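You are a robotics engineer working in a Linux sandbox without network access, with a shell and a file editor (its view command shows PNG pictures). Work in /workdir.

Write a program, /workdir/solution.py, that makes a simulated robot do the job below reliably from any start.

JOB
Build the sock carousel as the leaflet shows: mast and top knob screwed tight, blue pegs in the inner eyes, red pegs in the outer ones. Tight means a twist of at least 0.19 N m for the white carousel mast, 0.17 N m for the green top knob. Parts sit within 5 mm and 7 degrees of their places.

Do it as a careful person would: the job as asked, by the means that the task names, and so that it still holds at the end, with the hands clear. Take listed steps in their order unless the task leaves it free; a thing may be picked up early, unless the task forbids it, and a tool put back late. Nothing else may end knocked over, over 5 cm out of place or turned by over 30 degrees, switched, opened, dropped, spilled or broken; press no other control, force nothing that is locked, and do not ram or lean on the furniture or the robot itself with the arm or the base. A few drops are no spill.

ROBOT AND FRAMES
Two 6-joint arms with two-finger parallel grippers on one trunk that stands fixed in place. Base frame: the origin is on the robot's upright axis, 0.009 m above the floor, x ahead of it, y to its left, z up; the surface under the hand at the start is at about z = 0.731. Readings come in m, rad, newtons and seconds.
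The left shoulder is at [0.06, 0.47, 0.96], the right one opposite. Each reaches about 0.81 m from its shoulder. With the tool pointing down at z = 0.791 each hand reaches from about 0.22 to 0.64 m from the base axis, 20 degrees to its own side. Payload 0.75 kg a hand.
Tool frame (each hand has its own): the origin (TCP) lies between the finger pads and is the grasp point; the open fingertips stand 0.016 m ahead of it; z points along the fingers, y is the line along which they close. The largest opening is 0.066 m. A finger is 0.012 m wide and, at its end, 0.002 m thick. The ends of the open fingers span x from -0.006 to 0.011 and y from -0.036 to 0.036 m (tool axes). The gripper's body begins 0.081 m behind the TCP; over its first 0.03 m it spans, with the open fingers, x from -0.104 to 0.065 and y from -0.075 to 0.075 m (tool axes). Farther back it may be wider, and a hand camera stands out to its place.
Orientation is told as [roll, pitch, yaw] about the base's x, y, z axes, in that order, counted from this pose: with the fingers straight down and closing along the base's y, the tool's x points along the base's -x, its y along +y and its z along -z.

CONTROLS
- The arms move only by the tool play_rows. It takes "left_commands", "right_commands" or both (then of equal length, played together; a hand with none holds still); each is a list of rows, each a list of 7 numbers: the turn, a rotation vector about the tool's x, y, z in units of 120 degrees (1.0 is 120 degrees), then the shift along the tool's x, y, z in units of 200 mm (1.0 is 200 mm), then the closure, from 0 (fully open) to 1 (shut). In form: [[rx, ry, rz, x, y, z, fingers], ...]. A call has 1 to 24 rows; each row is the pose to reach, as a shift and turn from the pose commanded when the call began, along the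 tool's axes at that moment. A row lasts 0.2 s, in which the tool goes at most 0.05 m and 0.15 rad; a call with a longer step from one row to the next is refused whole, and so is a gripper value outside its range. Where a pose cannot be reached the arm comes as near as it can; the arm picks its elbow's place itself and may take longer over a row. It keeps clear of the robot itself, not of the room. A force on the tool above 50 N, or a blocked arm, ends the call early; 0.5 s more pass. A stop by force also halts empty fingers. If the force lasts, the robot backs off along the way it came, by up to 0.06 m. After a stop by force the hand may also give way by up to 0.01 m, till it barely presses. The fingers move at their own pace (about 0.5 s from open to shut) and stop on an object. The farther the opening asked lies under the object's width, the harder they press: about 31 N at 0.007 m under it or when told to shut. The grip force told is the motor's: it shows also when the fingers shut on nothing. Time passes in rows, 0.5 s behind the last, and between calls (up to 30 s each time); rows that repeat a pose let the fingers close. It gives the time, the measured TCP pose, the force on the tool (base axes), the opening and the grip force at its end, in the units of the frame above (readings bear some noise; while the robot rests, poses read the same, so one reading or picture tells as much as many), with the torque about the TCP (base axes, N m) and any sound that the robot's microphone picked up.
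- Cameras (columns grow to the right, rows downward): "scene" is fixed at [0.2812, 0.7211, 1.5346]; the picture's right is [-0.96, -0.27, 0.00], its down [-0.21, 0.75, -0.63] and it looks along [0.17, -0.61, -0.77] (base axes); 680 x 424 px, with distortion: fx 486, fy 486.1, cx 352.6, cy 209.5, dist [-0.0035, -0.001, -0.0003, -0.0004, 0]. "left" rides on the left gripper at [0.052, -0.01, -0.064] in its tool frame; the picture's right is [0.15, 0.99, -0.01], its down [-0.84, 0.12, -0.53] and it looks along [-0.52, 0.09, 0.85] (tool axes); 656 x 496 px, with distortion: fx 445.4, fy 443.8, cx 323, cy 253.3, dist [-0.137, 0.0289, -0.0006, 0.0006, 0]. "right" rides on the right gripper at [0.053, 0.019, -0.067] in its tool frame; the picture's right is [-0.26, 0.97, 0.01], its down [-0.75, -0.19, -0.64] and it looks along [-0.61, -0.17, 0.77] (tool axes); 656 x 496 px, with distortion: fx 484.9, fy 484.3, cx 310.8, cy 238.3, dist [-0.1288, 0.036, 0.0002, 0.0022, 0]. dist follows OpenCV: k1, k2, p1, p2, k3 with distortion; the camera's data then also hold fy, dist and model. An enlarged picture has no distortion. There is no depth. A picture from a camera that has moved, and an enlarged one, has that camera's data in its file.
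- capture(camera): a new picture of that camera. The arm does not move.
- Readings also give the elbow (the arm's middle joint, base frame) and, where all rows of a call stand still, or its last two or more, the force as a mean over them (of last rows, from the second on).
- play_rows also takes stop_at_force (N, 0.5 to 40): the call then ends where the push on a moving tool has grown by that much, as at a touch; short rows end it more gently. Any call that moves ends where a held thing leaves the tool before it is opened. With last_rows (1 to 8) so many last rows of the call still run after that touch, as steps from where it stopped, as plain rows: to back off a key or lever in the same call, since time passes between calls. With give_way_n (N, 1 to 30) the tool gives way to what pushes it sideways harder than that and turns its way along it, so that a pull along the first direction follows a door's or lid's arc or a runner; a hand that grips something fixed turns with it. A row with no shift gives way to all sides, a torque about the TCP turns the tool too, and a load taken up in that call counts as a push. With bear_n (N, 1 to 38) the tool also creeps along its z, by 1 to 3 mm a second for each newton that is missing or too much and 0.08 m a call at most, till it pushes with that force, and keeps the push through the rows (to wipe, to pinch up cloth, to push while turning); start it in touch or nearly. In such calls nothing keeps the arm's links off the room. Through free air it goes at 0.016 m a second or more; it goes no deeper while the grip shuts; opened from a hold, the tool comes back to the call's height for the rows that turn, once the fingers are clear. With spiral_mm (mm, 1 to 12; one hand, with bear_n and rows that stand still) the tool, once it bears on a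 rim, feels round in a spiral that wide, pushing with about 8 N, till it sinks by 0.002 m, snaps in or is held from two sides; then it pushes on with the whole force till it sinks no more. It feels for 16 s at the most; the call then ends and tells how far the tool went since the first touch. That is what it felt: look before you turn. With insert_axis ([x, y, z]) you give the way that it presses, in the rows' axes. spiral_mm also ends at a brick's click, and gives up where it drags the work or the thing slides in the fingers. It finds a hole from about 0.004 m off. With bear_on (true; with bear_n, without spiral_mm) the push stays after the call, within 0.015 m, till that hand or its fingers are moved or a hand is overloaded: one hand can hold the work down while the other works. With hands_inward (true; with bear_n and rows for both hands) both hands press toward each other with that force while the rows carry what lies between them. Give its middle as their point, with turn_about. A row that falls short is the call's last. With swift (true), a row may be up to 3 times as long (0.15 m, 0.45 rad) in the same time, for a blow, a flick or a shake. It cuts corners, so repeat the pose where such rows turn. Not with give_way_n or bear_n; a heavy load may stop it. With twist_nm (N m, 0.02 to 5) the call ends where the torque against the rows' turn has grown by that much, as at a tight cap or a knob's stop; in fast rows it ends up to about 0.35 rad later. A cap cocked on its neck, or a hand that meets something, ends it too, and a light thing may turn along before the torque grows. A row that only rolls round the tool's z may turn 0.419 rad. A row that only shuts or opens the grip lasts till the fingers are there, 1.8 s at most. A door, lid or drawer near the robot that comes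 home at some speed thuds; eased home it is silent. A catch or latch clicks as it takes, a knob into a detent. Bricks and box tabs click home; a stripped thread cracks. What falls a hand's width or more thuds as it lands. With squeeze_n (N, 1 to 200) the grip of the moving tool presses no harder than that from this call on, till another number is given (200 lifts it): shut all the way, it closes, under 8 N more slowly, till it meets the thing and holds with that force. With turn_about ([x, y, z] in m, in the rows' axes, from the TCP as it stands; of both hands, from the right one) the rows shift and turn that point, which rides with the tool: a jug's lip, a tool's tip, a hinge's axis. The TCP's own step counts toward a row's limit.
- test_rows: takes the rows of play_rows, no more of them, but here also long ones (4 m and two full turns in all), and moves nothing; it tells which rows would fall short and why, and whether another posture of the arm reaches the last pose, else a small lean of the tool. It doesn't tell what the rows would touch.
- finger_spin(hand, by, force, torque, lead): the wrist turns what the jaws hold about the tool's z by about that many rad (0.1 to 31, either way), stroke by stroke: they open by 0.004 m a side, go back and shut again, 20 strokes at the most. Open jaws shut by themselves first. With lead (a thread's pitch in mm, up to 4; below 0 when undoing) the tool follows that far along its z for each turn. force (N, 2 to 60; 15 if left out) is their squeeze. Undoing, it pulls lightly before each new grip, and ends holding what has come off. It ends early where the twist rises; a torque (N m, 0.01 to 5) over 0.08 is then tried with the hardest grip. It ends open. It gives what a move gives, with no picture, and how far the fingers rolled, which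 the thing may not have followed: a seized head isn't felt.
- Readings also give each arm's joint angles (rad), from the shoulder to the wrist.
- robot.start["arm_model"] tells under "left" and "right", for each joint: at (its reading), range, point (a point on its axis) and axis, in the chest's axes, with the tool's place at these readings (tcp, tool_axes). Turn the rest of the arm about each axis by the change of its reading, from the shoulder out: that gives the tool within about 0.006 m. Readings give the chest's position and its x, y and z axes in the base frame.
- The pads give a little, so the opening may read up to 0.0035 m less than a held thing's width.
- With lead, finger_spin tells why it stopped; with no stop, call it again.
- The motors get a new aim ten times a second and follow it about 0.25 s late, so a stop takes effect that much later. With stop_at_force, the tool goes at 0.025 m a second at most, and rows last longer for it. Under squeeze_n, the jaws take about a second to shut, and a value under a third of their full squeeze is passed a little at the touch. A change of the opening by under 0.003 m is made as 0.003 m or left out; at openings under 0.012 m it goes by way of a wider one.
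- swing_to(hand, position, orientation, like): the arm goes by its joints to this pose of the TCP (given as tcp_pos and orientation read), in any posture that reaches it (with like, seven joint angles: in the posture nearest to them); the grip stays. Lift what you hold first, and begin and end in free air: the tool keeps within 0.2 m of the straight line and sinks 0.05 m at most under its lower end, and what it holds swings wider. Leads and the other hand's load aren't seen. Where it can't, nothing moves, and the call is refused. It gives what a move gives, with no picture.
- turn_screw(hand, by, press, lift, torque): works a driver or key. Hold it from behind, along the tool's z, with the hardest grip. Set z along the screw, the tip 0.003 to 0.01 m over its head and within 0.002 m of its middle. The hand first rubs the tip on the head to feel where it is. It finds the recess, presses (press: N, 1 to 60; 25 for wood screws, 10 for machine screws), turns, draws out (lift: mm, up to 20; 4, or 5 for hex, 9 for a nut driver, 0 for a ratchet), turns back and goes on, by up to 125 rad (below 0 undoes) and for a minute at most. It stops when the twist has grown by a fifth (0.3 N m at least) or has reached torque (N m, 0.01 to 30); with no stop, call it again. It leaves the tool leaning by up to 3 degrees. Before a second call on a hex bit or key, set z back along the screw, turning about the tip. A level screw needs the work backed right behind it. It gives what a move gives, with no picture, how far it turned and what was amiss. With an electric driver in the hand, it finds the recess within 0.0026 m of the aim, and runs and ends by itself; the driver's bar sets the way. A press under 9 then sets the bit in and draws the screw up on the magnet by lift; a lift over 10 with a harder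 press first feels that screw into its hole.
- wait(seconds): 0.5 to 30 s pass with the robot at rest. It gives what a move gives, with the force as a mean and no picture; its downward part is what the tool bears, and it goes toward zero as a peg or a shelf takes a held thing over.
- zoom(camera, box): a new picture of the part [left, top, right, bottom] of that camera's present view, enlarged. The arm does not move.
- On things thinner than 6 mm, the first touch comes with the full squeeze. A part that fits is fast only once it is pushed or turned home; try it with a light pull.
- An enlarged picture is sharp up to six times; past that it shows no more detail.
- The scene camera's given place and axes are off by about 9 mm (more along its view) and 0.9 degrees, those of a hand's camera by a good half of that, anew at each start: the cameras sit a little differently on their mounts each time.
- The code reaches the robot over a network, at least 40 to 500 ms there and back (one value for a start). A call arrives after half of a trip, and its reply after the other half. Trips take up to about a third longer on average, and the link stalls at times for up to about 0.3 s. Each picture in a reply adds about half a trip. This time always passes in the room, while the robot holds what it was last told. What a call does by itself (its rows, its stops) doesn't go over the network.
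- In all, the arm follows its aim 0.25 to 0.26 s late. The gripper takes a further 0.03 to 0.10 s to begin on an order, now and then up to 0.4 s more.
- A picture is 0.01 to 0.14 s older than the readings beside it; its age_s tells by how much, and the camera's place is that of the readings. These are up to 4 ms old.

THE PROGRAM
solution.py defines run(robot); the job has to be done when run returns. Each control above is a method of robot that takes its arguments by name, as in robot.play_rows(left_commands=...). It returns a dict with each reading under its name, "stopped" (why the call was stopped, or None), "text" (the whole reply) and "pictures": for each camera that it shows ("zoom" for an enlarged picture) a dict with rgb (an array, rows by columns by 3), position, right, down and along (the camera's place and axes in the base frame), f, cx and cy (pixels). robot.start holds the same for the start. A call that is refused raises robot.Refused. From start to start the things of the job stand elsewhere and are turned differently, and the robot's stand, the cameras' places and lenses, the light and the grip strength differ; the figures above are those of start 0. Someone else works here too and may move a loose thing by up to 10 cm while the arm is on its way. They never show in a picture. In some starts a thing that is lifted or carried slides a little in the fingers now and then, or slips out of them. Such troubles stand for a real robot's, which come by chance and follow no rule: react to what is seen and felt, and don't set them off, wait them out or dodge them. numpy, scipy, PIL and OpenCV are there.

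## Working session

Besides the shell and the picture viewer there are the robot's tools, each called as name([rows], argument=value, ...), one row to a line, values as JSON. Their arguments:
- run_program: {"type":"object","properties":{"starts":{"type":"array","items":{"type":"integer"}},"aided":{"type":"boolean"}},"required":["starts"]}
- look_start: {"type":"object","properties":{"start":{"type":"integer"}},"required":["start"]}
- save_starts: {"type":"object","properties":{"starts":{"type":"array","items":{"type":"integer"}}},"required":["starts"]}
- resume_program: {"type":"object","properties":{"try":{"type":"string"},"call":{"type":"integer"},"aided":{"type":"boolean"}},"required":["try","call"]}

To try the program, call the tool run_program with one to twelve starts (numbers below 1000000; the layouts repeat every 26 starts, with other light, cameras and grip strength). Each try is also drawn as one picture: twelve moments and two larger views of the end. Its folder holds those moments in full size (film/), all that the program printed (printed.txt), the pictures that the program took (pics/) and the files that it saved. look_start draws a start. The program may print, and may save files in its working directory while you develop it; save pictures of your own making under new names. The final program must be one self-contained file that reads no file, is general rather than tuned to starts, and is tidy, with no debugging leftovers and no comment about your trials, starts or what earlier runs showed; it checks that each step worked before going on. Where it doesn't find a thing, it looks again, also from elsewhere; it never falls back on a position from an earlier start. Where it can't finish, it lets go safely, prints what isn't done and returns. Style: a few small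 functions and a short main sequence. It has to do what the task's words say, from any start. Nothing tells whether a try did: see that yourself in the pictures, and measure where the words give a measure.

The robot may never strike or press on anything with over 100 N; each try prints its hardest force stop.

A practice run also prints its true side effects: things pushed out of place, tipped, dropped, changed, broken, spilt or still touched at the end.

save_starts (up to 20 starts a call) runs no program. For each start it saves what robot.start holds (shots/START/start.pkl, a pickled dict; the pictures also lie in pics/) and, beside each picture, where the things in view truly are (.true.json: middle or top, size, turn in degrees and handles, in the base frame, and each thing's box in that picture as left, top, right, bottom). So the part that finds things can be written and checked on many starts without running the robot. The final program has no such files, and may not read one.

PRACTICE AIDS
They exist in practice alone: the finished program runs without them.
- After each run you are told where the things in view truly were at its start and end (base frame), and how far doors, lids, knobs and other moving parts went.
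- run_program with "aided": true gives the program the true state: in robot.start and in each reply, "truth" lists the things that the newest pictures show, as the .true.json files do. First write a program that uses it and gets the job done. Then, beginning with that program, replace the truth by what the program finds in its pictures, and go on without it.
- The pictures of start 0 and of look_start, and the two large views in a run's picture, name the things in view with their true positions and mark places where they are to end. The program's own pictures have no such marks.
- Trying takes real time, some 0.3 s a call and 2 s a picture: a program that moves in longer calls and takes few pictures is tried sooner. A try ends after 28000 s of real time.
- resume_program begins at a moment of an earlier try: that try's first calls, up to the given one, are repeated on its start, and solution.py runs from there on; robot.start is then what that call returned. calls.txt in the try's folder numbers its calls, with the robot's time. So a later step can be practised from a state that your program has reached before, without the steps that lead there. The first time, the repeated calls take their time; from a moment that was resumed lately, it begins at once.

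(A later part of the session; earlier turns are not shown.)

```bash
cd /workdir; cat src/10_*.py src/33_*.py src/50_*.py src/55_*.py
```

```text
"""Builds the sock carousel: mast, collar, hub, four arms, knob, blue pegs, red pegs.

The arms first calibrate themselves from their own pictures. Every part is then found by its
colour, measured by fitting its shape to close pictures, and checked once it has been put on.
"""
import contextlib
import copy
import itertools
from collections import namedtuple

import cv2
import numpy as np
from scipy import ndimage, sparse
from scipy.optimize import least_squares
from scipy.sparse.csgraph import connected_components
from scipy.spatial.distance import cdist
from scipy.spatial.transform import Rotation

# ---------------------------------------------------------------- geometry

MM = 0.001
DEG = np.pi / 180
X, Y, Z = np.eye(3)
DOWN = np.diag([-1.0, 1.0, -1.0])
inv, norm = np.linalg.inv, np.linalg.norm
random = np.random.default_rng(0)


class Failed(Exception):
    """A step did not work."""


class Jammed(Failed):
    """A step would only work by force, so it is not tried again."""


def unit(v):
    return v / np.maximum(norm(v, axis=-1, keepdims=True), 1e-12)


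def rot(vectors):
    vectors = np.array(vectors, float)
    return Rotation.from_rotvec(vectors.reshape(-1, 3)).as_matrix().reshape(vectors.shape + (3,))


def rotvec(poses):
    return Rotation.from_matrix(poses[..., :3, :3]).as_rotvec()


def frame(axes=np.eye(3), origin=(0, 0, 0)):
    pose = np.zeros(np.broadcast_shapes(np.shape(axes)[:-2], np.shape(origin)[:-1]) + (4, 4))
    pose[..., :3, :3], pose[..., :3, 3], pose[..., 3, 3] = axes, origin, 1
    return pose


def shift(vectors):
    return frame(origin=vectors)


def turn(axis, angles):
    return frame(rot(np.multiply.outer(angles, axis)))


def about(point, motion):
    return shift(point) @ motion @ shift(-point)


def apply(poses, points):
    if np.ndim(points) == 1:
        return poses[..., :3, :3] @ points + poses[..., :3, 3]
    return points @ poses[..., :3, :3].swapaxes(-1, -2) + poses[..., None, :3, 3]


def heading(vectors):
    return np.arctan2(vectors[..., 1], vectors[..., 0])


def wrap(angle, period=2 * np.pi):
    return (angle + period / 2) % period - period / 2


def angle_between(a, b):
    return np.arctan2(norm(np.cross(a, b), axis=-1), np.sum(a * b, -1))


def blend(a, b, shares):
    step = inv(a) @ b
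    return a @ shift(np.multiply.outer(shares, step[:3, 3])) @ turn(rotvec(step), shares)


def combinations(*choices):
    return [grid.ravel() for grid in np.meshgrid(*choices, indexing="ij")]


# ---------------------------------------------------------------- the arms' kinematics

SHOULDER = {"left": np.array([0.06, 0.47, 0.96]), "right": np.array([0.06, -0.47, 0.96])}
MIRROR = {"left": np.array([-1, 1, 1, -1, 1, -1]), "right": np.ones(6)}
JOINT_AXES = np.array([Z, Y, Y, Z, Y, Z])
LINKS = np.array([0 * Z, [0.05955, 0, 0.3], 0.3 * Z, 0 * Z, 0 * Z, 0.1998 * Z])
JOINT_MIN = np.array([-1.6, -1.2, 0.42, -2.8, 0.2, -2.9])
JOINT_MAX = np.array([1.6, 1.18, 2.95, 2.8, 2.13, 2.9])


def chain(side, q):
    """The frames at the far ends of an arm's six links."""
    frames = [shift(SHOULDER[side])]
    for axis, link, angles in zip(JOINT_AXES, LINKS, np.moveaxis(q, -1, 0)):
        frames.append(frames[-1] @ turn(axis, angles) @ shift(link))
    return frames[1:]


def forward(side, q):
    return chain(side, q)[-1]


def inverse(side, poses):
    """Elbow-up joint angles; for a pose out of reach the elbow comes out straight."""
    wrist = apply(poses, -LINKS[5]) - SHOULDER[side]
    out, up, span, upper = norm(wrist[..., :2], axis=-1), wrist[..., 2], norm(wrist, axis=-1), norm(LINKS[1])
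    cosine = (upper ** 2 + span ** 2 - LINKS[2, 2] ** 2) / (2 * upper * span)
    lean = np.arctan2(out, up) - np.arccos(np.clip(cosine, -1, 1))
    fore = np.arctan2(out - upper * np.sin(lean), up - upper * np.cos(lean))
    hand = (turn(Y, -fore) @ turn(Z, -heading(wrist)) @ poses)[..., :3, :3]
    lean = lean - np.arctan2(LINKS[1, 0], LINKS[1, 2])
    return np.stack([heading(wrist), lean, fore - lean, heading(hand[..., 2]), angle_between(hand[..., 2], Z),
                     np.arctan2(hand[..., 2, 1], -hand[..., 2, 0])], -1)


def joint_room(q):
    """How far the joints are from their nearest limit."""
    return np.minimum(q - JOINT_MIN, JOINT_MAX - q).min(-1)


# ---------------------------------------------------------------- the leaflet's steps, and ways to grip each part

Step = namedtuple("Step", "name shape colour base seats depth rise", defaults=[0])
Grip = namedtuple("Grip", "pose width cost")
QUARTERS, ALL_ROUND = turn(Z, np.arange(0, 360, 90) * DEG), turn(Z, np.arange(0, 360, 15) * DEG)
ROLLED = [turn(X, roll * DEG) @ way for roll in range(0, 360, 90) for way in QUARTERS[::2]]
SYMMETRY = {FOOT: ALL_ROUND, MAST: ALL_ROUND, COLLAR: np.r_[ALL_ROUND, ALL_ROUND @ about(4.5 * MM * Z, turn(X, np.pi))],
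            HUB: QUARTERS, ARM: QUARTERS[:1], KNOB: ALL_ROUND, PEG: ALL_ROUND}


def offset(x, z):
    return shift(np.array([x, 0, z]) * MM)


# A part slides in by the depth; by the rise it then still has to be screwed or pressed home.
STEPS = [Step("white mast", MAST, "white", FOOT, [offset(0, 32)], 6 * MM, rise=6 * MM),
         Step("black collar", COLLAR, "black", MAST, [offset(0, 135)], 57 * MM),
         Step("green hub", HUB, "green", MAST, [offset(0, 144)], 48 * MM),
         Step("white arms", ARM, "white", HUB, QUARTERS @ offset(SOCKET, 6) @ turn(Y, 1.5 * DEG), 25 * MM),
         Step("green knob", KNOB, "green", HUB, [offset(0, 39.5)], 2 * MM, rise=9 * MM),
         Step("blue pegs", PEG, "blue", ARM, [offset(INNER_EYE, -29.1)], 45 * MM, rise=15 * MM),
         Step("red pegs", PEG, "red", ARM, [offset(OUTER_EYE, -29.1)], 45 * MM, rise=15 * MM)]
COUNT = {MAST: 1, COLLAR: 1, HUB: 1, ARM: 4, KNOB: 1, PEG: 4}


def grips(x, z, width, pitches, turns=QUARTERS[:1], cost=0.0):
    """Grips across the part's y at that point. At a pitch above 0 the camera looks from lower down and sees more."""
    return [Grip(offset(x, z) @ turned @ turn(Y, -pitch * DEG) @ frame(DOWN), width * MM,
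                 cost + abs(pitch - 10) / 60 + ramp(-pitch, 0, 30)) for pitch in pitches for turned in turns]


STEEP, FLAT, UNDER = [-45, -35, -25, -12, 0, 10, 18, 25, 31, 37, 45], [-105, -90, -75, -60, 60, 75, 90, 105], [*range(120, 250, 20)]
FINE, FINE_TURNS = range(-43, 44, 2), turn(Z, np.array([0, 5, 10]) * DEG)
GRIPS = {MAST: grips(0, 128, 34, STEEP[2:-2]) + grips(0, 128, 34, (-45, 45), cost=3)
         + grips(0, 100, 25.2, FLAT + [-125, -45, 45, 125]) + grips(0, 65, 25.2, FLAT, cost=1.5),
         COLLAR: grips(0, 7, 32, STEEP + FLAT) + grips(0, 8, 32, FINE, FINE_TURNS, 3),
         HUB: grips(0, 15, 58, STEEP + FLAT + UNDER) + grips(0, 23, 58, FINE, cost=3),
         ARM: grips(2, 29, 12, STEEP + FLAT) + grips(2, 29, 12, STEEP + FLAT, QUARTERS[2:3], 2.5)
         + grips(0, 8, 12, UNDER, QUARTERS, 2) + grips(26, 26.5, 10.5, (-30, 0, 30), ROLLED, 4) + grips(82, 26.5, 10.5, (-30, 0, 30), ROLLED, 6),
         KNOB: grips(0, 12, 29, STEEP + FLAT) + grips(0, 1.5, 54, FLAT + UNDER, cost=2) + grips(0, 17, 29, FINE, FINE_TURNS, 3),
         PEG: grips(0, 66.5, 23.6, STEEP + FLAT) + grips(0, 55, 17, FLAT + UNDER, cost=1.5) + grips(0, 22, 9, FLAT + UNDER, cost=3)}
DRAG_GRIPS = grips(0, 33, 32, STEEP + [60])
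SPIN_GRIPS = grips(26, 25, 12, (-15, 0, 15), QUARTERS[::2])
PRESS_GRIPS = grips(0, 67.5, 23.6, STEEP)
PAD = np.array([3.5, 0, 12]) * MM


# ---------------------------------------------------------------- one hand

OPEN = 66 * MM
PARKED, OVER_TRAY = np.array([[-0.2, -0.6, 2.0, 0, 1.5, 0], [0.45, 0.1, 1.2, 0, 1.7, 0]])
SAG = np.array([0, 2.2, 1.55, 0, 0, 0]) / 1000
STIFFNESS = np.array([43, 265, 227, 78, 37, 10])
FRICTION = np.array([2.4, 5.5, 3.4, 1.5, 2.3, 3.5]) / 1000


def eased(count):
    return 0.5 - 0.5 * np.cos(np.pi * np.arange(1, count + 1) / count)


class Hand:
    """An arm with its gripper and camera. Poses and joint angles are the true ones unless called otherwise."""

    def __init__(self, robot, side, last_reply):
        self.robot, self.side, self.reply = robot, side, last_reply
        data = robot.start["pictures"][side]
        axes = Rotation.from_matrix(np.c_[data["right"], data["down"], data["along"]]).as_matrix()
        self.mount = self.told_mount = inv(self.told_pose()) @ frame(axes, data["position"])
        self.offsets, self.trim, self.colour_cast = np.zeros(6), np.zeros(6), np.array([0, -0.05])
        self.aim, self.goal, self.opening = self.told_pose(), self.joints, OPEN
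        self.load, self.hold, self.width, self.stopped = None, None, None, None

    def read(self, name):
        return np.array(self.reply[f"{self.side}_{name}"])

    def told_pose(self):
        return frame(Rotation.from_euler("xyz", self.read("orientation")).as_matrix() @ DOWN, self.read("tcp_pos"))

    def motor_joints(self):
        return inverse(self.side, self.told_pose())

    @property
    def joints(self):
        return self.motor_joints() + self.offsets

    @property
    def tool(self):
        return forward(self.side, self.joints)

    @property
    def gap(self):
        return float(self.read("finger_gap"))

    @property
    def parked(self):
        return (OVER_TRAY if self.load else PARKED) * MIRROR[self.side]

    def holds(self):
        return bool(self.load) and self.gap > self.width - 7 * MM

    def command(self, q, step):
        """The pose to ask for so that the soft joints, moving by that step, come to these angles."""
        fore = 4.54 * np.sin(q[1] + q[2])
        load = np.array([0, 7.84 * np.sin(q[1]) + 1.41 * np.cos(q[1]) + fore, fore, 0, 0, 0])
        way = np.clip(step / (0.05 * abs(step[:5]).max() + 1e-6), -1, 1)
        return forward(self.side, q - self.offsets + self.trim - SAG * load + way * (FRICTION + 0.0008 * abs(load)))

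    def play(self, aims, **options):
        """Plays rows to these commanded poses; returns whether it got to the end."""
        rows = []
        for begin, end in zip([self.aim, *aims], aims):
            step = inv(begin) @ end
            rolls = norm(step[:3, 3]) + norm(step[:2, 2]) < 1e-7
            count = 1 + int(max(norm(step[:3, 3]) / 0.048, norm(rotvec(step)) / (0.41 if rolls else 0.147)))
            rows.extend(blend(begin, end, np.arange(1, count + 1) / count))
        for first in range(0, len(rows), 24):
            steps = inv(self.aim) @ rows[first:first + 24]
            numbers = np.c_[rotvec(steps) / (120 * DEG), steps[:, :3, 3] / 0.2, [1 - self.opening / OPEN] * len(steps)]
            self.reply.update(self.robot.play_rows(**{self.side + "_commands": numbers.tolist()}, **options))
            self.aim, self.stopped = self.aim @ steps[-1], self.reply["stopped"]
            if self.stopped:
                self.aim, self.goal = self.told_pose(), self.joints
                break
        if self.load and not self.holds():
            raise Failed("the part slipped out of the fingers")
        return not self.stopped

    def anchor(self):
        """Rows only give steps: this makes the commanded pose known again. Not for use near the other hand."""
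        axes = self.aim[:3, :3] @ DOWN
        orientation = np.array([np.arctan2(axes[2, 1], axes[2, 2]), -np.arcsin(np.clip(axes[2, 0], -1, 1)), heading(axes[:, 0])])
        self.reply.update(self.robot.swing_to(hand=self.side, position=self.aim[:3, 3].tolist(), orientation=orientation.tolist(),
                                              like=self.read("joint angles").tolist()))

    def follow(self, path, **options):
        aims = [self.command(q, step) for q, step in zip(path, np.diff([self.goal, *path], axis=0))]
        self.goal = path[-1]
        return self.play(aims, **options)

    def travel(self, path):
        """Moves along a path of the joints at an even speed."""
        poses = forward(self.side, path)
        steps = inv(poses[:-1]) @ poses[1:]
        rows = np.cumsum([0, *np.maximum(norm(steps[:, :3, 3], axis=1) / 0.03, norm(rotvec(steps), axis=1) / 0.095)])
        times = rows[-1] * eased(3 + int(rows[-1]))
        return self.follow(np.column_stack([np.interp(times, rows, angles) for angles in path.T]))

    def slide(self, pose, pace=12 * MM):
        """Moves straight, by about that much a row."""
        begin = forward(self.side, self.goal)
        step = inv(begin) @ pose
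        count = 2 + int((norm(step[:3, 3]) + 0.2 * norm(rotvec(step))) / pace)
        path = inverse(self.side, blend(begin, pose, eased(count)))
        if joint_room(path[-1]) < -0.12 or abs(np.diff([self.goal, *path], axis=0)).max() > 1:
            raise Failed("a pose is out of reach")
        return self.follow(path)

    def settle(self, pose, tolerance, point):
        """Repeats a move until that point of the tool is near enough, and makes up for a load that holds the joints back."""
        for patience in np.arange(8) * 0.25 * MM:
            if norm((apply(self.tool, point) - apply(pose, point)) * [1, 1, 0.6]) < tolerance + patience:
                return True
            self.goal = before = self.joints
            self.follow([inverse(self.side, pose)])
            if self.load and norm((self.tool - forward(self.side, before))[:3, 3]) < 0.4 * MM:
                self.trim += np.clip(0.6 * (self.goal - self.joints), -0.003, 0.003)
        return False

    def press(self, force, way=-Z, pose=None):
        """Pushes with about that force from where the tool stands, or through the pose; with 0 the arm rests without strain."""
        before, self.goal = [self.joints] * 2 if pose is None else inverse(self.side, shift([-MM * way, 0 * way]) @ pose)
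        frames = np.array([shift(SHOULDER[self.side]), *chain(self.side, self.goal)])
        torques = np.cross(apply(frames[6], PAD * Z) - frames[:6, :3, 3], force * way)
        self.trim = np.einsum("ni,nij,nj->n", torques, frames[:6, :3, :3], JOINT_AXES) / STIFFNESS
        return self.play([self.command(self.goal, self.goal - before)] * 2)

    def grip(self, opening, **options):
        self.opening = np.clip(opening, 0, OPEN)
        self.play([self.aim], **options)

    def capture(self):
        if self.load:
            self.load.pose = self.tool @ self.hold
        return Picture(self, self.robot.capture(camera=self.side)["pictures"][self.side])


# ---------------------------------------------------------------- the bench, and moving about over it

class Bench:
    """The hands, and what is known of the table and the things on it."""

    def __init__(self, robot):
        last_reply = dict(robot.start)
        self.hands = [Hand(robot, side, last_reply) for side in SHOULDER]
        self.errors = (Failed, robot.Refused)
        self.height, self.table = 0.75, np.ones(GRID)
        self.fixtures, self.loose, self.built = [Body(TRUNK, "black", np.eye(4))], [], []
        self.trays, self.tray_regions = [], {}
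        self.not_home, self.peg_force = {}, 18
        self.setbacks, self.patience = 0, 14

    @property
    def foot(self):
        return self.built[0]

    def bodies(self, *but):
        loads = [hand.load for hand in self.hands if hand.load]
        return [body for body in self.fixtures + self.trays + self.loose + self.built + loads if body not in but]

    def in_view(self, *but):
        return self.bodies(*but) + [body for hand in self.hands if hand.load for body in fingers(hand.tool, hand.gap)]

    def model(self, step):
        return Body(step.shape, step.colour, np.eye(4), self.foot.scale)

    def build_in(self, part, seat):
        self.built.append(part)
        self.not_home[part] = seat

    def empty_hands(self):
        return [hand for hand in self.hands if not hand.load]

    def holder(self):
        return next((hand for hand in self.hands if hand.load), None)

    def other(self, hand):
        return self.hands[hand is self.hands[0]]

    def nearest_hand(self, point):
        return min(self.hands, key=lambda hand: norm(point - SHOULDER[hand.side]))

    def within_table(self, points):
        return look_up(self.table, cells_of(points[..., :2] - CORNER))


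def of_kind(bodies, step):
    return [body for body in bodies if (body.shape, body.colour) == (step.shape, step.colour)]


def hand_balls(hand, q, gap, with_load):
    """Centres and radii of balls that cover the fingers, the gripper, its cameras, the forearm and the load."""
    balls = [(0, y, -92, 27) for y in (-54, -27, 0, 27, 54)] + [(55, hand.mount[1, 3] / MM, -75, 23)]
    balls += [(-80, 0, -130, 42), (-40, 0, -112, 28), (0, 0, -130, 40), (0, 0, -170, 40)]
    for sign, z in itertools.product((1, -1), (15.2, 11, 5, -3, -14, -28, -45, -62)):
        sections = finger(sign, gap / MM).sections / MM
        length, radius, x, y = (np.interp(z, sections[:, 0], column) for column in sections.T[2:])
        balls += [(x + k * (length - radius), y, z, radius) for k in (-1, 0, 1)]
    if hand.load and with_load:
        outside = hand.load.at(hand.hold).to_world(hand.load.shape.edges[:, 0]) / MM
        balls += [(*point, 3) for point in outside[::len(outside) // 30]]
    balls, frames = np.array(balls) * MM, chain(hand.side, q)
    forearm = apply(frames[2], np.outer(np.arange(6), -0.05 * Z))
    return np.concatenate([apply(frames[5], balls[:, :3]), forearm], -2), np.r_[balls[:, 3], [0.04] * 6]


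def room_at(bench, hand, points, ignored=(), planning=False):
    """How far the points are from everything but this hand and its load. Plans leave out an idle other hand."""
    room = np.minimum(points[..., 2] - bench.height + MM, 0.07)
    for body in bench.bodies(hand.load, *ignored):
        local = body.to_local(points.reshape(-1, 3)).reshape(points.shape)
        near = np.maximum(body.shape.low - local, local - body.shape.high).max(-1) < room
        room[near] = np.minimum(room[near], body.shape.distance(local[near]) * body.scale)
    other = bench.other(hand)
    if other.load or not planning:
        centres, radii = hand_balls(other, other.goal, other.gap, with_load=False)
        room = np.minimum(room, (cdist(points.reshape(-1, 3), centres) - 1.25 * radii).min(1).reshape(room.shape))
    return room


def clearance(bench, hand, q, gap):
    centres, radii = hand_balls(hand, q, gap, with_load=True)
    return np.min(room_at(bench, hand, centres) - radii, -1)


def effort(bench, hand, poses, gap, ignored=()):
    """How awkward each series of tool poses is; infinite where it is out of reach or in collision.

    The balls and the trays' shapes are a little too large, so after setbacks a slight overlap is a last resort.
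    """
    q = inverse(hand.side, poses)
    able = (joint_room(q).min(-1) > 0.03) & (abs(np.diff(q, axis=-2)).max((-1, -2), initial=0) < 0.9)
    q, costs = q[able], np.full(able.shape, np.inf)
    if able.any():
        centres, radii = hand_balls(hand, q, gap, with_load=False)
        room, wanted = room_at(bench, hand, centres, ignored, planning=True).min(-2) - radii, 7 * MM + radii / 2
        strain = 1.5 * ramp(q[..., 2], 1.1, 0.45) ** 2 + ramp(q[..., 4], 0.7, 0.2) + abs(q) @ [0, 0, 0, 0.15, 0, 0.05]
        strain = strain.mean(-1) + ramp(joint_room(q).min(-1), 0.15, 0)
        crowding = np.sum((np.maximum(wanted - room, 0) / (22 * MM)) ** 2, -1) + 3 * ramp(room.min(-1), 3 * MM, -MM)
        overlap = np.maximum(-room.min(-1) / MM - 0.5, 0)
        costs[able] = np.where(overlap <= min(bench.setbacks, 4), strain + crowding + 6 * overlap, np.inf)
    return costs + random.uniform(0, 0.3 * min(bench.setbacks, 3), costs.shape)


def route(bench, hand, begin, goal):
    """A path of the joints that keeps clear of things and keeps a load over the table, and by how much it fails to."""
    shares = np.linspace(0, 1, 36)
    straight = begin + np.outer(shares, goal - begin)
    detours, trials = np.sin(np.pi * np.outer(shares, [1, 2, 3])) / [1, 2, 3], np.zeros((1, 3, 6))
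    for spread in np.geomspace(0.3, 0.08, 8):
        paths = straight + detours @ trials
        room, tool = clearance(bench, hand, paths, max(hand.gap, hand.opening)), forward(hand.side, paths)[..., :3, 3]
        wanted = np.minimum(*[room[0, k] + 0.25 * norm(tool - tool[0, k], axis=-1) for k in (0, -1)]).clip(None, 25 * MM)
        lack = np.maximum(wanted - room, 0) / (10 * MM) + 50 * np.maximum(min(0, joint_room(straight).min()) - joint_room(paths), 0)
        faults = np.sum(lack ** 2 + (0.1 * ramp(bench.within_table(tool), 0.04, 0) if hand.load else 0), 1)
        best = np.argmin(faults + norm(trials, axis=(1, 2)))
        if faults[best] < 0.7:
            break
        trials = trials[best] + np.r_[0 * trials[:1], random.normal(0, spread, (40, 3, 6)) * [0.6, 1, 1, 0.5, 1, 0.2]]
    collides = room[best].min() < min(0, room[0, 0], room[0, -1]) - 3 * MM
    return paths[best], np.inf if collides else faults[best]


def go(bench, hand, goal):
    """Moves to these joint angles directly or, if that is clearer, by way of the parking place."""
    if abs(goal - hand.goal).max() < 1e-3:
        return
    path, fault = route(bench, hand, hand.goal, goal)
    if fault > 0.7:
        legs, faults = zip(route(bench, hand, hand.goal, hand.parked), route(bench, hand, hand.parked, goal))
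        if sum(faults) < fault:
            path, fault = np.vstack(legs), sum(faults)
    if fault == np.inf:
        raise Failed("there is no clear way for the arm")
    if not hand.travel(path):
        raise Failed(f"the {hand.side} arm was stopped: {hand.stopped}")
    if norm((hand.tool - bench.other(hand).tool)[:3, 3]) > 0.3:
        hand.anchor()


def park(bench, hand):
    go(bench, hand, hand.parked)


def go_to(bench, hand, pose):
    if not bench.other(hand).load:
        park(bench, bench.other(hand))
    go(bench, hand, inverse(hand.side, pose))
```

```bash
cd /workdir; cat src/60_*.py src/65_*.py
```

```text
# ---------------------------------------------------------------- taking stock

def survey(bench):
    """Pictures of the table by the empty hands; after a setback they are taken from other places."""
    pictures = []
    for hand in bench.empty_hands():
        park(bench, bench.other(hand))
        hand.opening = OPEN
        for q in SURVEY * MIRROR[hand.side] + random.normal(0, 0.04 * min(bench.setbacks, 2), SURVEY.shape):
            if joint_room(q) > 0 and clearance(bench, hand, q, OPEN) > 20 * MM:
                go(bench, hand, q)
                pictures.append(hand.capture())
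    return pictures


def look_around(bench, hand, point, count, slant=35 * DEG):
    """Close pictures of a point from so many sides, at about that angle from above."""
    yaw, tilt, roll = np.array(combinations(range(0, 360, 20), range(5, 90, 20), range(0, 360, 45))) * DEG
    ahead = apply(hand.mount, np.array([0, -0.04, 0.22]))
    poses = shift(point) @ turn(Z, yaw) @ turn(Y, tilt) @ frame(DOWN) @ turn(Z, roll) @ shift(-ahead)
    sights, chosen = unit(apply(poses, hand.mount[:3, 3]) - point), []
    costs = effort(bench, hand, shift(np.r_[np.eye(3), -np.eye(3)] * 15 * MM) @ poses[:, None], OPEN)
    costs += 5 * ramp(abs(angle_between(sights, Z) - slant), 10 * DEG, 45 * DEG)
    on_the_way = point + np.linspace(0.03 * sights, 0.2 * sights, 18)
    costs += 5 * ramp(room_at(bench, hand, on_the_way, planning=True).min(0), 8 * MM, 0)
    while len(chosen) < count and costs.min() < np.inf:
        chosen.append(costs.argmin())
        costs += 5 * ramp(angle_between(sights, sights[chosen[-1]]), 1.3 * slant, 0)
    hand.opening, pictures = OPEN, []
    while chosen:
        chosen.sort(key=lambda k: norm(inverse(hand.side, poses[k]) - hand.goal))
        go_to(bench, hand, poses[chosen.pop(0)])
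        pictures.append(hand.capture())
    return pictures


def shows_well(bench, picture, body, point):
    return picture.shows(point, border=25) and outline(body, picture, bench.bodies() + picture.covers)[1].sum() > 30


def find_foot(bench, pictures, scale, scale_slack):
    model = Body(FOOT, "green", np.eye(4), scale)
    for poses in itertools.islice(guesses(model, pictures, np.arange(0.72, 0.81, VOXEL), bench.table > 0, bench.fixtures), 3):
        foot, slack = model.at(poses[0]), (0, 0, 0, 0.02, 0.02, 0.02, scale_slack)
        fit([foot], pictures, reach=10 * MM, slack=slack)
        if fit([foot], pictures, slack=slack).share > 0.4:
            return foot
    raise Failed("the foot is not to be found")


def get_bearings(bench):
    """Calibrates the arms and finds the table, the leaflet, the trays, the foot and the parts."""
    pictures = survey(bench)
    leaflet = find_leaflet(calibrate(bench.hands, pictures))
    for hand, sheet in itertools.product(bench.hands, leaflet):
        white_balance(hand, pictures, sheet)
    bench.fixtures[1:] = leaflet
    foot = find_foot(bench, pictures, 1.0, 0.1)
    bench.built, bench.height = [foot], foot.point()[2]
    bench.table = find_table(plan_view(pictures, bench.height + 4 * MM), foot)
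    find_parts(bench, pictures)
    peg_side = np.sign(sum(part.core[1] - foot.core[1] for part in bench.loose if part.shape is PEG))
    for shape, side in ((PEG_TRAY, peg_side), (ARM_TRAY, -peg_side)):
        bench.tray_regions[shape] = (bench.table > 9 * MM) & (side * (CELLS[..., 1] - foot.core[1]) > 0.08)
    find_trays(bench, pictures)


def find_trays(bench, pictures):
    view = plan_view(pictures, bench.height + 9 * MM)
    bench.trays = [find_tray(view, region, shape, bench.foot) for shape, region in bench.tray_regions.items()]


def centre_holders(bench):
    """Corrects the place of the pegs' tray by the pegs that hang in its holders."""
    tray = next(tray for tray in bench.trays if tray.shape is PEG_TRAY)
    necks = np.reshape([part.point(z=60) for part in bench.loose if part.shape is PEG and part.upright], (-1, 1, 3))
    misses = necks - tray.to_world(HOLDERS * MM)
    misses = misses[(norm(misses, axis=2) < 18 * MM) & (misses[..., 2] > -3 * MM)]
    if len(misses):
        displace([tray], shift(np.median(misses, 0) * [1, 1, 0]))


def search_heights(bench):
    return np.arange(bench.height, max(bench.height + 0.15, *(part.core[2] + 0.06 for part in bench.built)), VOXEL)


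def find_parts(bench, pictures):
    bench.loose = []
    for step in STEPS:
        count = COUNT[step.shape] - len(of_kind(bench.bodies(), step))
        if count > 0:
            bench.loose += find(bench.model(step), count, pictures, search_heights(bench), bench.table > 0, bench.bodies())


def find_carousel(bench, pictures):
    """Finds where the carousel stands and how it is turned."""
    displace(bench.built, shift(find_foot(bench, pictures, bench.foot.scale, 0).point() - bench.foot.point()))
    spins, scores = about(bench.foot.point(), turn(Z, np.arange(0, 360, 3) * DEG)), 0
    for part, p in itertools.product(bench.built, pictures):
        points = apply(spins, part.to_world(part.shape.inside))
        scores += np.sum(p.likeness(part.colour, sample(p.rgb, p.project(points))) * p.shows(points), 1)
    displace(bench.built, spins[scores.argmax()])
    fit(bench.built, pictures, reach=8 * MM, slack=CAROUSEL_SLACK)


def take_stock(bench, step):
    """Finds the carousel anew and, with empty hands, also what is in the seats of this step and all loose parts."""
    pictures, model = survey(bench), bench.model(step)
    if bench.holder():
        return find_carousel(bench, pictures)
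    bench.built, bench.not_home = [part for part in bench.built if not of_kind([part], step)], {}
    find_carousel(bench, pictures)
    supposed = {model.at(resting_pose(seat, step, model)): seat for seat in free_seats(bench, step)}
    bench.loose = [*supposed, *(part for part in bench.loose if not any(map(part.overlaps, supposed)))]
    for part, seat in supposed.items():
        if look_into(bench, step, seat, part):
            bench.build_in(part, seat)
    find_trays(bench, pictures)
    find_parts(bench, pictures)


def inspect(bench, part):
    """Makes sure from close by how a part lies."""
    pictures = look_around(bench, bench.nearest_hand(part.core), part.core, 5)
    near = (bench.table > 0) & (norm(CELLS - part.core[:2], axis=2) < 0.09 + part.core[2] - bench.height)
    found = find(part, 1, pictures, search_heights(bench), near, bench.bodies(part))
    if not found:
        raise Failed("a part is not where it seemed to be")
    slid_or_reversed = about(part.shape.core, turn(X, np.array([[0], [np.pi]]))) @ shift(np.outer(range(-16, 17, 8), MM * Z))
    trials = map(part.at, found[0].place(np.vstack(slid_or_reversed)))
    part.pose = max(trials, key=lambda trial: fit([trial], pictures, bench.bodies(part), 5 * MM).count).pose
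    part.share = 1.0


CAROUSEL_SLACK = (0, 0, 0.1, 0.01, 0.01, 0.002, 0)


def slack_of(part):
    return 0.07, 0.07, 0.7 if part.shape is PEG else 0.1, 0.005, 0.005, 0.002, 0


def locate(bench, part, pictures, pivot=None, slack=None):
    """Measures a loose or held part anew."""
    seen, pivot = part.at(part.pose), part.core if pivot is None else pivot
    if best_fit([seen], pictures, bench.in_view(part), slack or slack_of(part), pivot) < 0.4:
        raise Failed("a part is not where it was")
    part.pose = seen.pose


def locate_carousel(bench, part, pictures):
    """Measures the carousel anew; returns that part of it as it sits within its play, if that can be seen."""
    share, seen = best_fit(bench.built, pictures, bench.in_view(), CAROUSEL_SLACK, bench.foot.point()), part.at(part.pose)
    if best_fit([seen], pictures, bench.in_view(part), (0.003, 0.015, 0.03, 0.002, 0.002, 0.001, 0), part.point()) > 0.4:
        return seen
    if share < 0.45:
        raise Failed("the carousel is not where it was")
    return part.at(part.pose)


def is_in_seat(bench, step, seat, part, pictures):
    """Whether the pictures show the part in that seat; if so, it is measured there."""
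    seen = seat._replace(base=locate_carousel(bench, seat.base, pictures))
    trials = [part.at(shift(height * Z) @ resting_pose(seen, step, part)) for height in np.arange(-step.rise, 6 * MM, 5 * MM)]
    guided = *slack_of(part)[:3], 0.3 * MM, 0.3 * MM, 4 * MM, 0
    matches = [fit([trial], pictures, bench.in_view(part), slack=guided, pivot=entry(seen, step, trial)) for trial in trials]
    match, best = max(zip(matches, trials), key=lambda pair: pair[0].count)
    if match.share < 0.5 or not sits_in(best, seen.base.place(seat.pose), step.rise):
        return False
    measured, straight = seat.base.pose @ inv(seen.base.pose) @ best.pose, resting_pose(seat, step, best)
    part.pose = measured if part.shape is PEG else shift(np.clip((measured - straight)[2, 3], -step.rise, 0) * Z) @ straight
    return True


def shows_seated(bench, step, seat, part, picture):
    in_sight = all(shows_well(bench, picture, body, part.core) for body in (part, seat.base))
    return in_sight and is_in_seat(bench, step, seat, part, [picture])


def look_into(bench, step, seat, part):
    """Whether the part is in that seat. Glare can spoil one picture, so a clear single one will do as well."""
    point = entry(seat, step, part)
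    pictures = look_around(bench, bench.nearest_hand(point), point, 2 + min(bench.setbacks, 1), 55 * DEG)
    return is_in_seat(bench, step, seat, part, pictures) or any(shows_seated(bench, step, seat, part, p) for p in pictures)


# ---------------------------------------------------------------- planning how a part gets to its seat

Seat = namedtuple("Seat", "base pose")
Move = namedtuple("Move", "cost hand body pose width")
NO_MOVE = Move(np.inf, None, None, None, None)
LIFT, STAND_OFF, HOVER, PLAY = 90 * MM, 60 * MM, 25 * MM, 12 * MM
HAND_OVER = 12


def cheapest(moves):
    return min(moves, key=lambda move: move.cost, default=NO_MOVE)


def spun_like(pose, model, keyed):
    """The pose; unless it is keyed, turned about its axis to come nearest to the model."""
    apart = pose[:3, :3].T @ model[:3, :3]
    return pose if keyed else pose @ turn(Z, np.arctan2(apart[1, 0] - apart[0, 1], apart[0, 0] + apart[1, 1]))


def sits_in(part, pose, rise=0.0):
    """Whether the part has that pose, or stands about the rise over it."""
    apart = inv(pose) @ part.place(SYMMETRY[part.shape])
    apart = apart[norm(rotvec(apart), axis=1).argmin()]
    miss = apply(apart, part.shape.core) - part.shape.core
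    askew = norm(rotvec(apart)) if part.shape is ARM else angle_between(apart[:3, 2], Z)
    return norm(miss[:2]) < 4 * MM and -5 * MM < miss[2] < 3.5 * MM + 1.5 * rise and askew < (7 + rise / MM) * DEG


def resting_pose(seat, step, part):
    """The pose nearest to its present one in which the part rests in the seat."""
    poses = seat.base.place(seat.pose @ shift(step.rise * Z) @ SYMMETRY[part.shape])
    return spun_like(poses[np.argmax(poses[:, :3, 2] @ part.axis)], part.pose, keyed=part.shape is ARM)


def entry(seat, step, part):
    """The seat's mouth or, once the part has sunk past it, the point under it at the part's height."""
    mouth = seat.base.place(seat.pose @ shift((step.rise + step.depth) * Z))[:3, 3]
    return np.r_[mouth[:2], min(mouth[2], part.core[2])]


def free_seats(bench, step):
    return [Seat(base, pose) for base in bench.built if base.shape is step.base for pose in step.seats
            if not any(sits_in(part, base.place(pose), step.rise) for part in of_kind(bench.built, step))]


def grip_poses(part, grip):
    return part.place(SYMMETRY[part.shape] @ grip.pose) @ shift(-PAD)


def plan_take(bench, hand, part, grip, lift=LIFT):
    poses, width = grip_poses(part, grip), grip.width * part.scale
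    way = [poses @ shift(-STAND_OFF * k * Z) for k in (1, 0.4, 0)] + [shift(lift * k * Z) @ poses for k in (0.4, 1)]
    costs = effort(bench, hand, np.stack(way, -3), min(width + PLAY, OPEN)) + 3 * abs(poses[:, 2, 1]) + grip.cost
    return Move(costs.min(), hand, part, poses[costs.argmin()], width)


def seated_poses(bench, step, seat):
    """The poses that a part may have when it is let go. The hub is to face the hand that puts in the arms."""
    if step.shape is not HUB:
        return seat.base.place(seat.pose @ shift(step.rise * Z) @ SYMMETRY[step.shape])
    arms = [part.core for part in bench.loose if part.shape is ARM] or [seat.base.core]
    facing = heading(seat.base.point() - SHOULDER[bench.nearest_hand(np.mean(arms, 0)).side]) - seat.base.yaw
    return seat.base.place(seat.pose @ turn(Z, facing + sum(combinations(range(0, 360, 90), (-20, 0, 20))) * DEG))


def plan_put(bench, hand, step, hold, width):
    moves = []
    for seat in free_seats(bench, step):
        poses = seated_poses(bench, step, seat) @ inv(hold)
        way = [shift(height * Z) @ poses for height in (step.depth + HOVER + 10 * MM, step.depth / 2, 0)]
        costs = effort(bench, hand, np.stack(way + [poses @ shift(-STAND_OFF * 0.7 * Z)], -3), min(width + PLAY * 0.7, OPEN))
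        costs += 1.5 * ramp(bench.within_table(seat.base.place(seat.pose)[:3, 3]), 0.03, 0)
        moves.append(Move(costs.min(), hand, seat, poses[costs.argmin()], width))
    return cheapest(moves)


def cost_of_putting(bench, hand, step, part, grip):
    hold = inv(grip_poses(part, grip)[0]) @ part.pose
    return min(plan_put(bench, hand, step, hold, grip.width * part.scale).cost, HAND_OVER)


def plan_transfer(bench, step):
    """The best way to take one of the step's parts such that it can also be put on."""
    best = NO_MOVE
    for grip, hand in itertools.product(sorted(GRIPS[step.shape], key=lambda grip: grip.cost), bench.hands):
        take = cheapest(plan_take(bench, hand, part, grip) for part in of_kind(bench.loose, step) if grip.cost < best.cost)
        if take.cost < best.cost:
            best = cheapest([best, take._replace(cost=take.cost + cost_of_putting(bench, hand, step, take.body, grip))])
    return best


def plan_hand_over(bench, giver, step):
    """Where the giver is to hold its load, and how the other hand is to take it there."""
    taker, part, before = bench.other(giver), giver.load, (giver.goal, giver.load.pose)
    places = random.uniform([0.25, -0.2, bench.height + 0.12], [0.55, 0.2, bench.height + 0.38], (4000, 3))
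    poses = frame(Rotation.from_quat(random.normal(size=(4000, 4))).as_matrix(), places)
    costs = effort(bench, giver, np.stack([poses, poses @ shift(-STAND_OFF * Z)], 1), OPEN)
    costs += 9 * ramp(room_at(bench, giver, apply(poses @ giver.hold, part.shape.around[:30]), planning=True).min(1), 0.04, 0.02)
    costs += 3 * ramp(bench.within_table(places), 0.1, 0) + random.uniform(0, 1, len(poses))
    ways = [grip._replace(cost=grip.cost + cost_of_putting(bench, taker, step, part, grip)) for grip in GRIPS[part.shape]]
    best, offer = NO_MOVE, None
    for k in costs.argsort()[:min(40, np.sum(costs < 5))]:
        giver.goal, part.pose = inverse(giver.side, poses[k]), poses[k] @ giver.hold
        take = cheapest(plan_take(bench, taker, part, grip, lift=0) for grip in ways if grip.cost < best.cost)
        if take.cost < best.cost:
            best, offer = take, poses[k]
    giver.goal, part.pose = before
    if offer is None:
        raise Failed("the part cannot be brought to a seat")
    return offer, best


def best_spin(bench, plan):
    """The angle by which to turn the carousel first, if that makes the planned move much easier."""
    costs = {0: plan().cost}
    if costs[0] > 1.6 and any(part.shape is ARM for part in bench.built):
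        for angle in np.array([-135, -90, -45, 45, 90, 135, 180]) * DEG:
            spin = about(bench.foot.point(), turn(Z, angle))
            costs[angle] = 0.8 + 0.1 * abs(angle) + 0.1 * plan_spin(bench, angle).cost
            displace(bench.built, spin)
            costs[angle] += plan().cost
            displace(bench.built, inv(spin))
    return min(costs, key=costs.get)


def arc(bench, angle, count):
    return about(bench.foot.point(), turn(Z, angle * np.r_[0, eased(count)]))


def plan_lead(bench, parts, ways, motions):
    """The best of these ways to grip one of these parts of the carousel and lead it through the motions."""
    moves, motions = [], np.r_[motions, shift(40 * MM * Z) @ motions[-1:]]
    for hand, part, grip in itertools.product(bench.empty_hands(), parts, ways):
        poses, width = grip_poses(part, grip), grip.width * part.scale
        costs = effort(bench, hand, np.stack([poses @ shift(-STAND_OFF * Z), poses], 1), width + PLAY) + grip.cost
        costs += effort(bench, hand, motions @ poses[:, None], width + PLAY, bench.built)
        moves.append(Move(costs.min(), hand, part, poses[costs.argmin()], width))
    return cheapest(moves)


def plan_spin(bench, angle):
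    return plan_lead(bench, [part for part in bench.built if part.shape is ARM], SPIN_GRIPS, arc(bench, angle, 9))


def free_floor(bench, *but):
    """For each cell, how far it is from the table's edge and from all that stands there."""
    points, taken = np.dstack([CELLS, np.full(GRID, bench.height)]), bench.table < 0
    for body in bench.bodies(*but):
        taken |= np.minimum(body.distance(points), body.distance(points + 8 * MM * Z)) < 0
    return VOXEL * ndimage.distance_transform_edt(~taken)


def plan_put_down(bench, hand):
    """The tool's pose with its load at rest on a free spot of the table."""
    part, room = hand.load, free_floor(bench, hand.load)
    rests = turn(Z, random.uniform(0, 7, 5000)) @ random.choice(list(tippings(part)), 5000)
    lowest = apply(rests, part.shape.edges[::20, 0] * part.scale)[..., 2].min(1)
    cells = random.choice(np.argwhere(room > 0.035), 5000)
    poses = shift(np.c_[CORNER + VOXEL * cells, bench.height - lowest]) @ rests @ inv(hand.hold)
    costs = effort(bench, hand, np.stack([shift(LIFT * Z) @ poses, poses, poses @ shift(-STAND_OFF * Z)], 1), OPEN)
    costs += 3 * ramp(look_up(room, cells), 0.1, 0.035) + 5 * abs(poses[:, 1, 3]) - 3 * rests[:, 2, 2] ** 99
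    if costs.min() == np.inf:
        raise Failed("there is no place to put the part down")
    return poses[costs.argmin()]


def best_stand(bench):
    """The way to slide the foot so that one hand stands upright over it and the other reaches it too, and the gain."""
    foot, ways = bench.foot, np.dstack([CELLS - bench.foot.point()[:2], np.zeros(GRID)])
    room = free_floor(bench, *bench.built) - FOOT.high[0] * foot.scale
    on_the_way = look_up(room, cells_of(np.linspace(foot.point()[:2], CELLS, 12) - CORNER))
    near, far = np.sort([norm(CELLS - shoulder[:2], axis=2) for shoulder in SHOULDER.values()], 0)
    costs = (np.maximum(near - 0.49, 0) / 0.04) ** 2 + (np.maximum(far - 0.57, 0) / 0.07) ** 2 + norm(ways, axis=2)
    costs += 2 * ramp(room, 25 * MM, 5 * MM) ** 2 + 100 * (on_the_way.min(0) < np.minimum(on_the_way[0] - VOXEL, 8 * MM))
    gain = look_up(costs, cells_of(foot.point()[:2] - CORNER)) - costs.min()
    return ways[np.unravel_index(costs.argmin(), GRID)], gain
```

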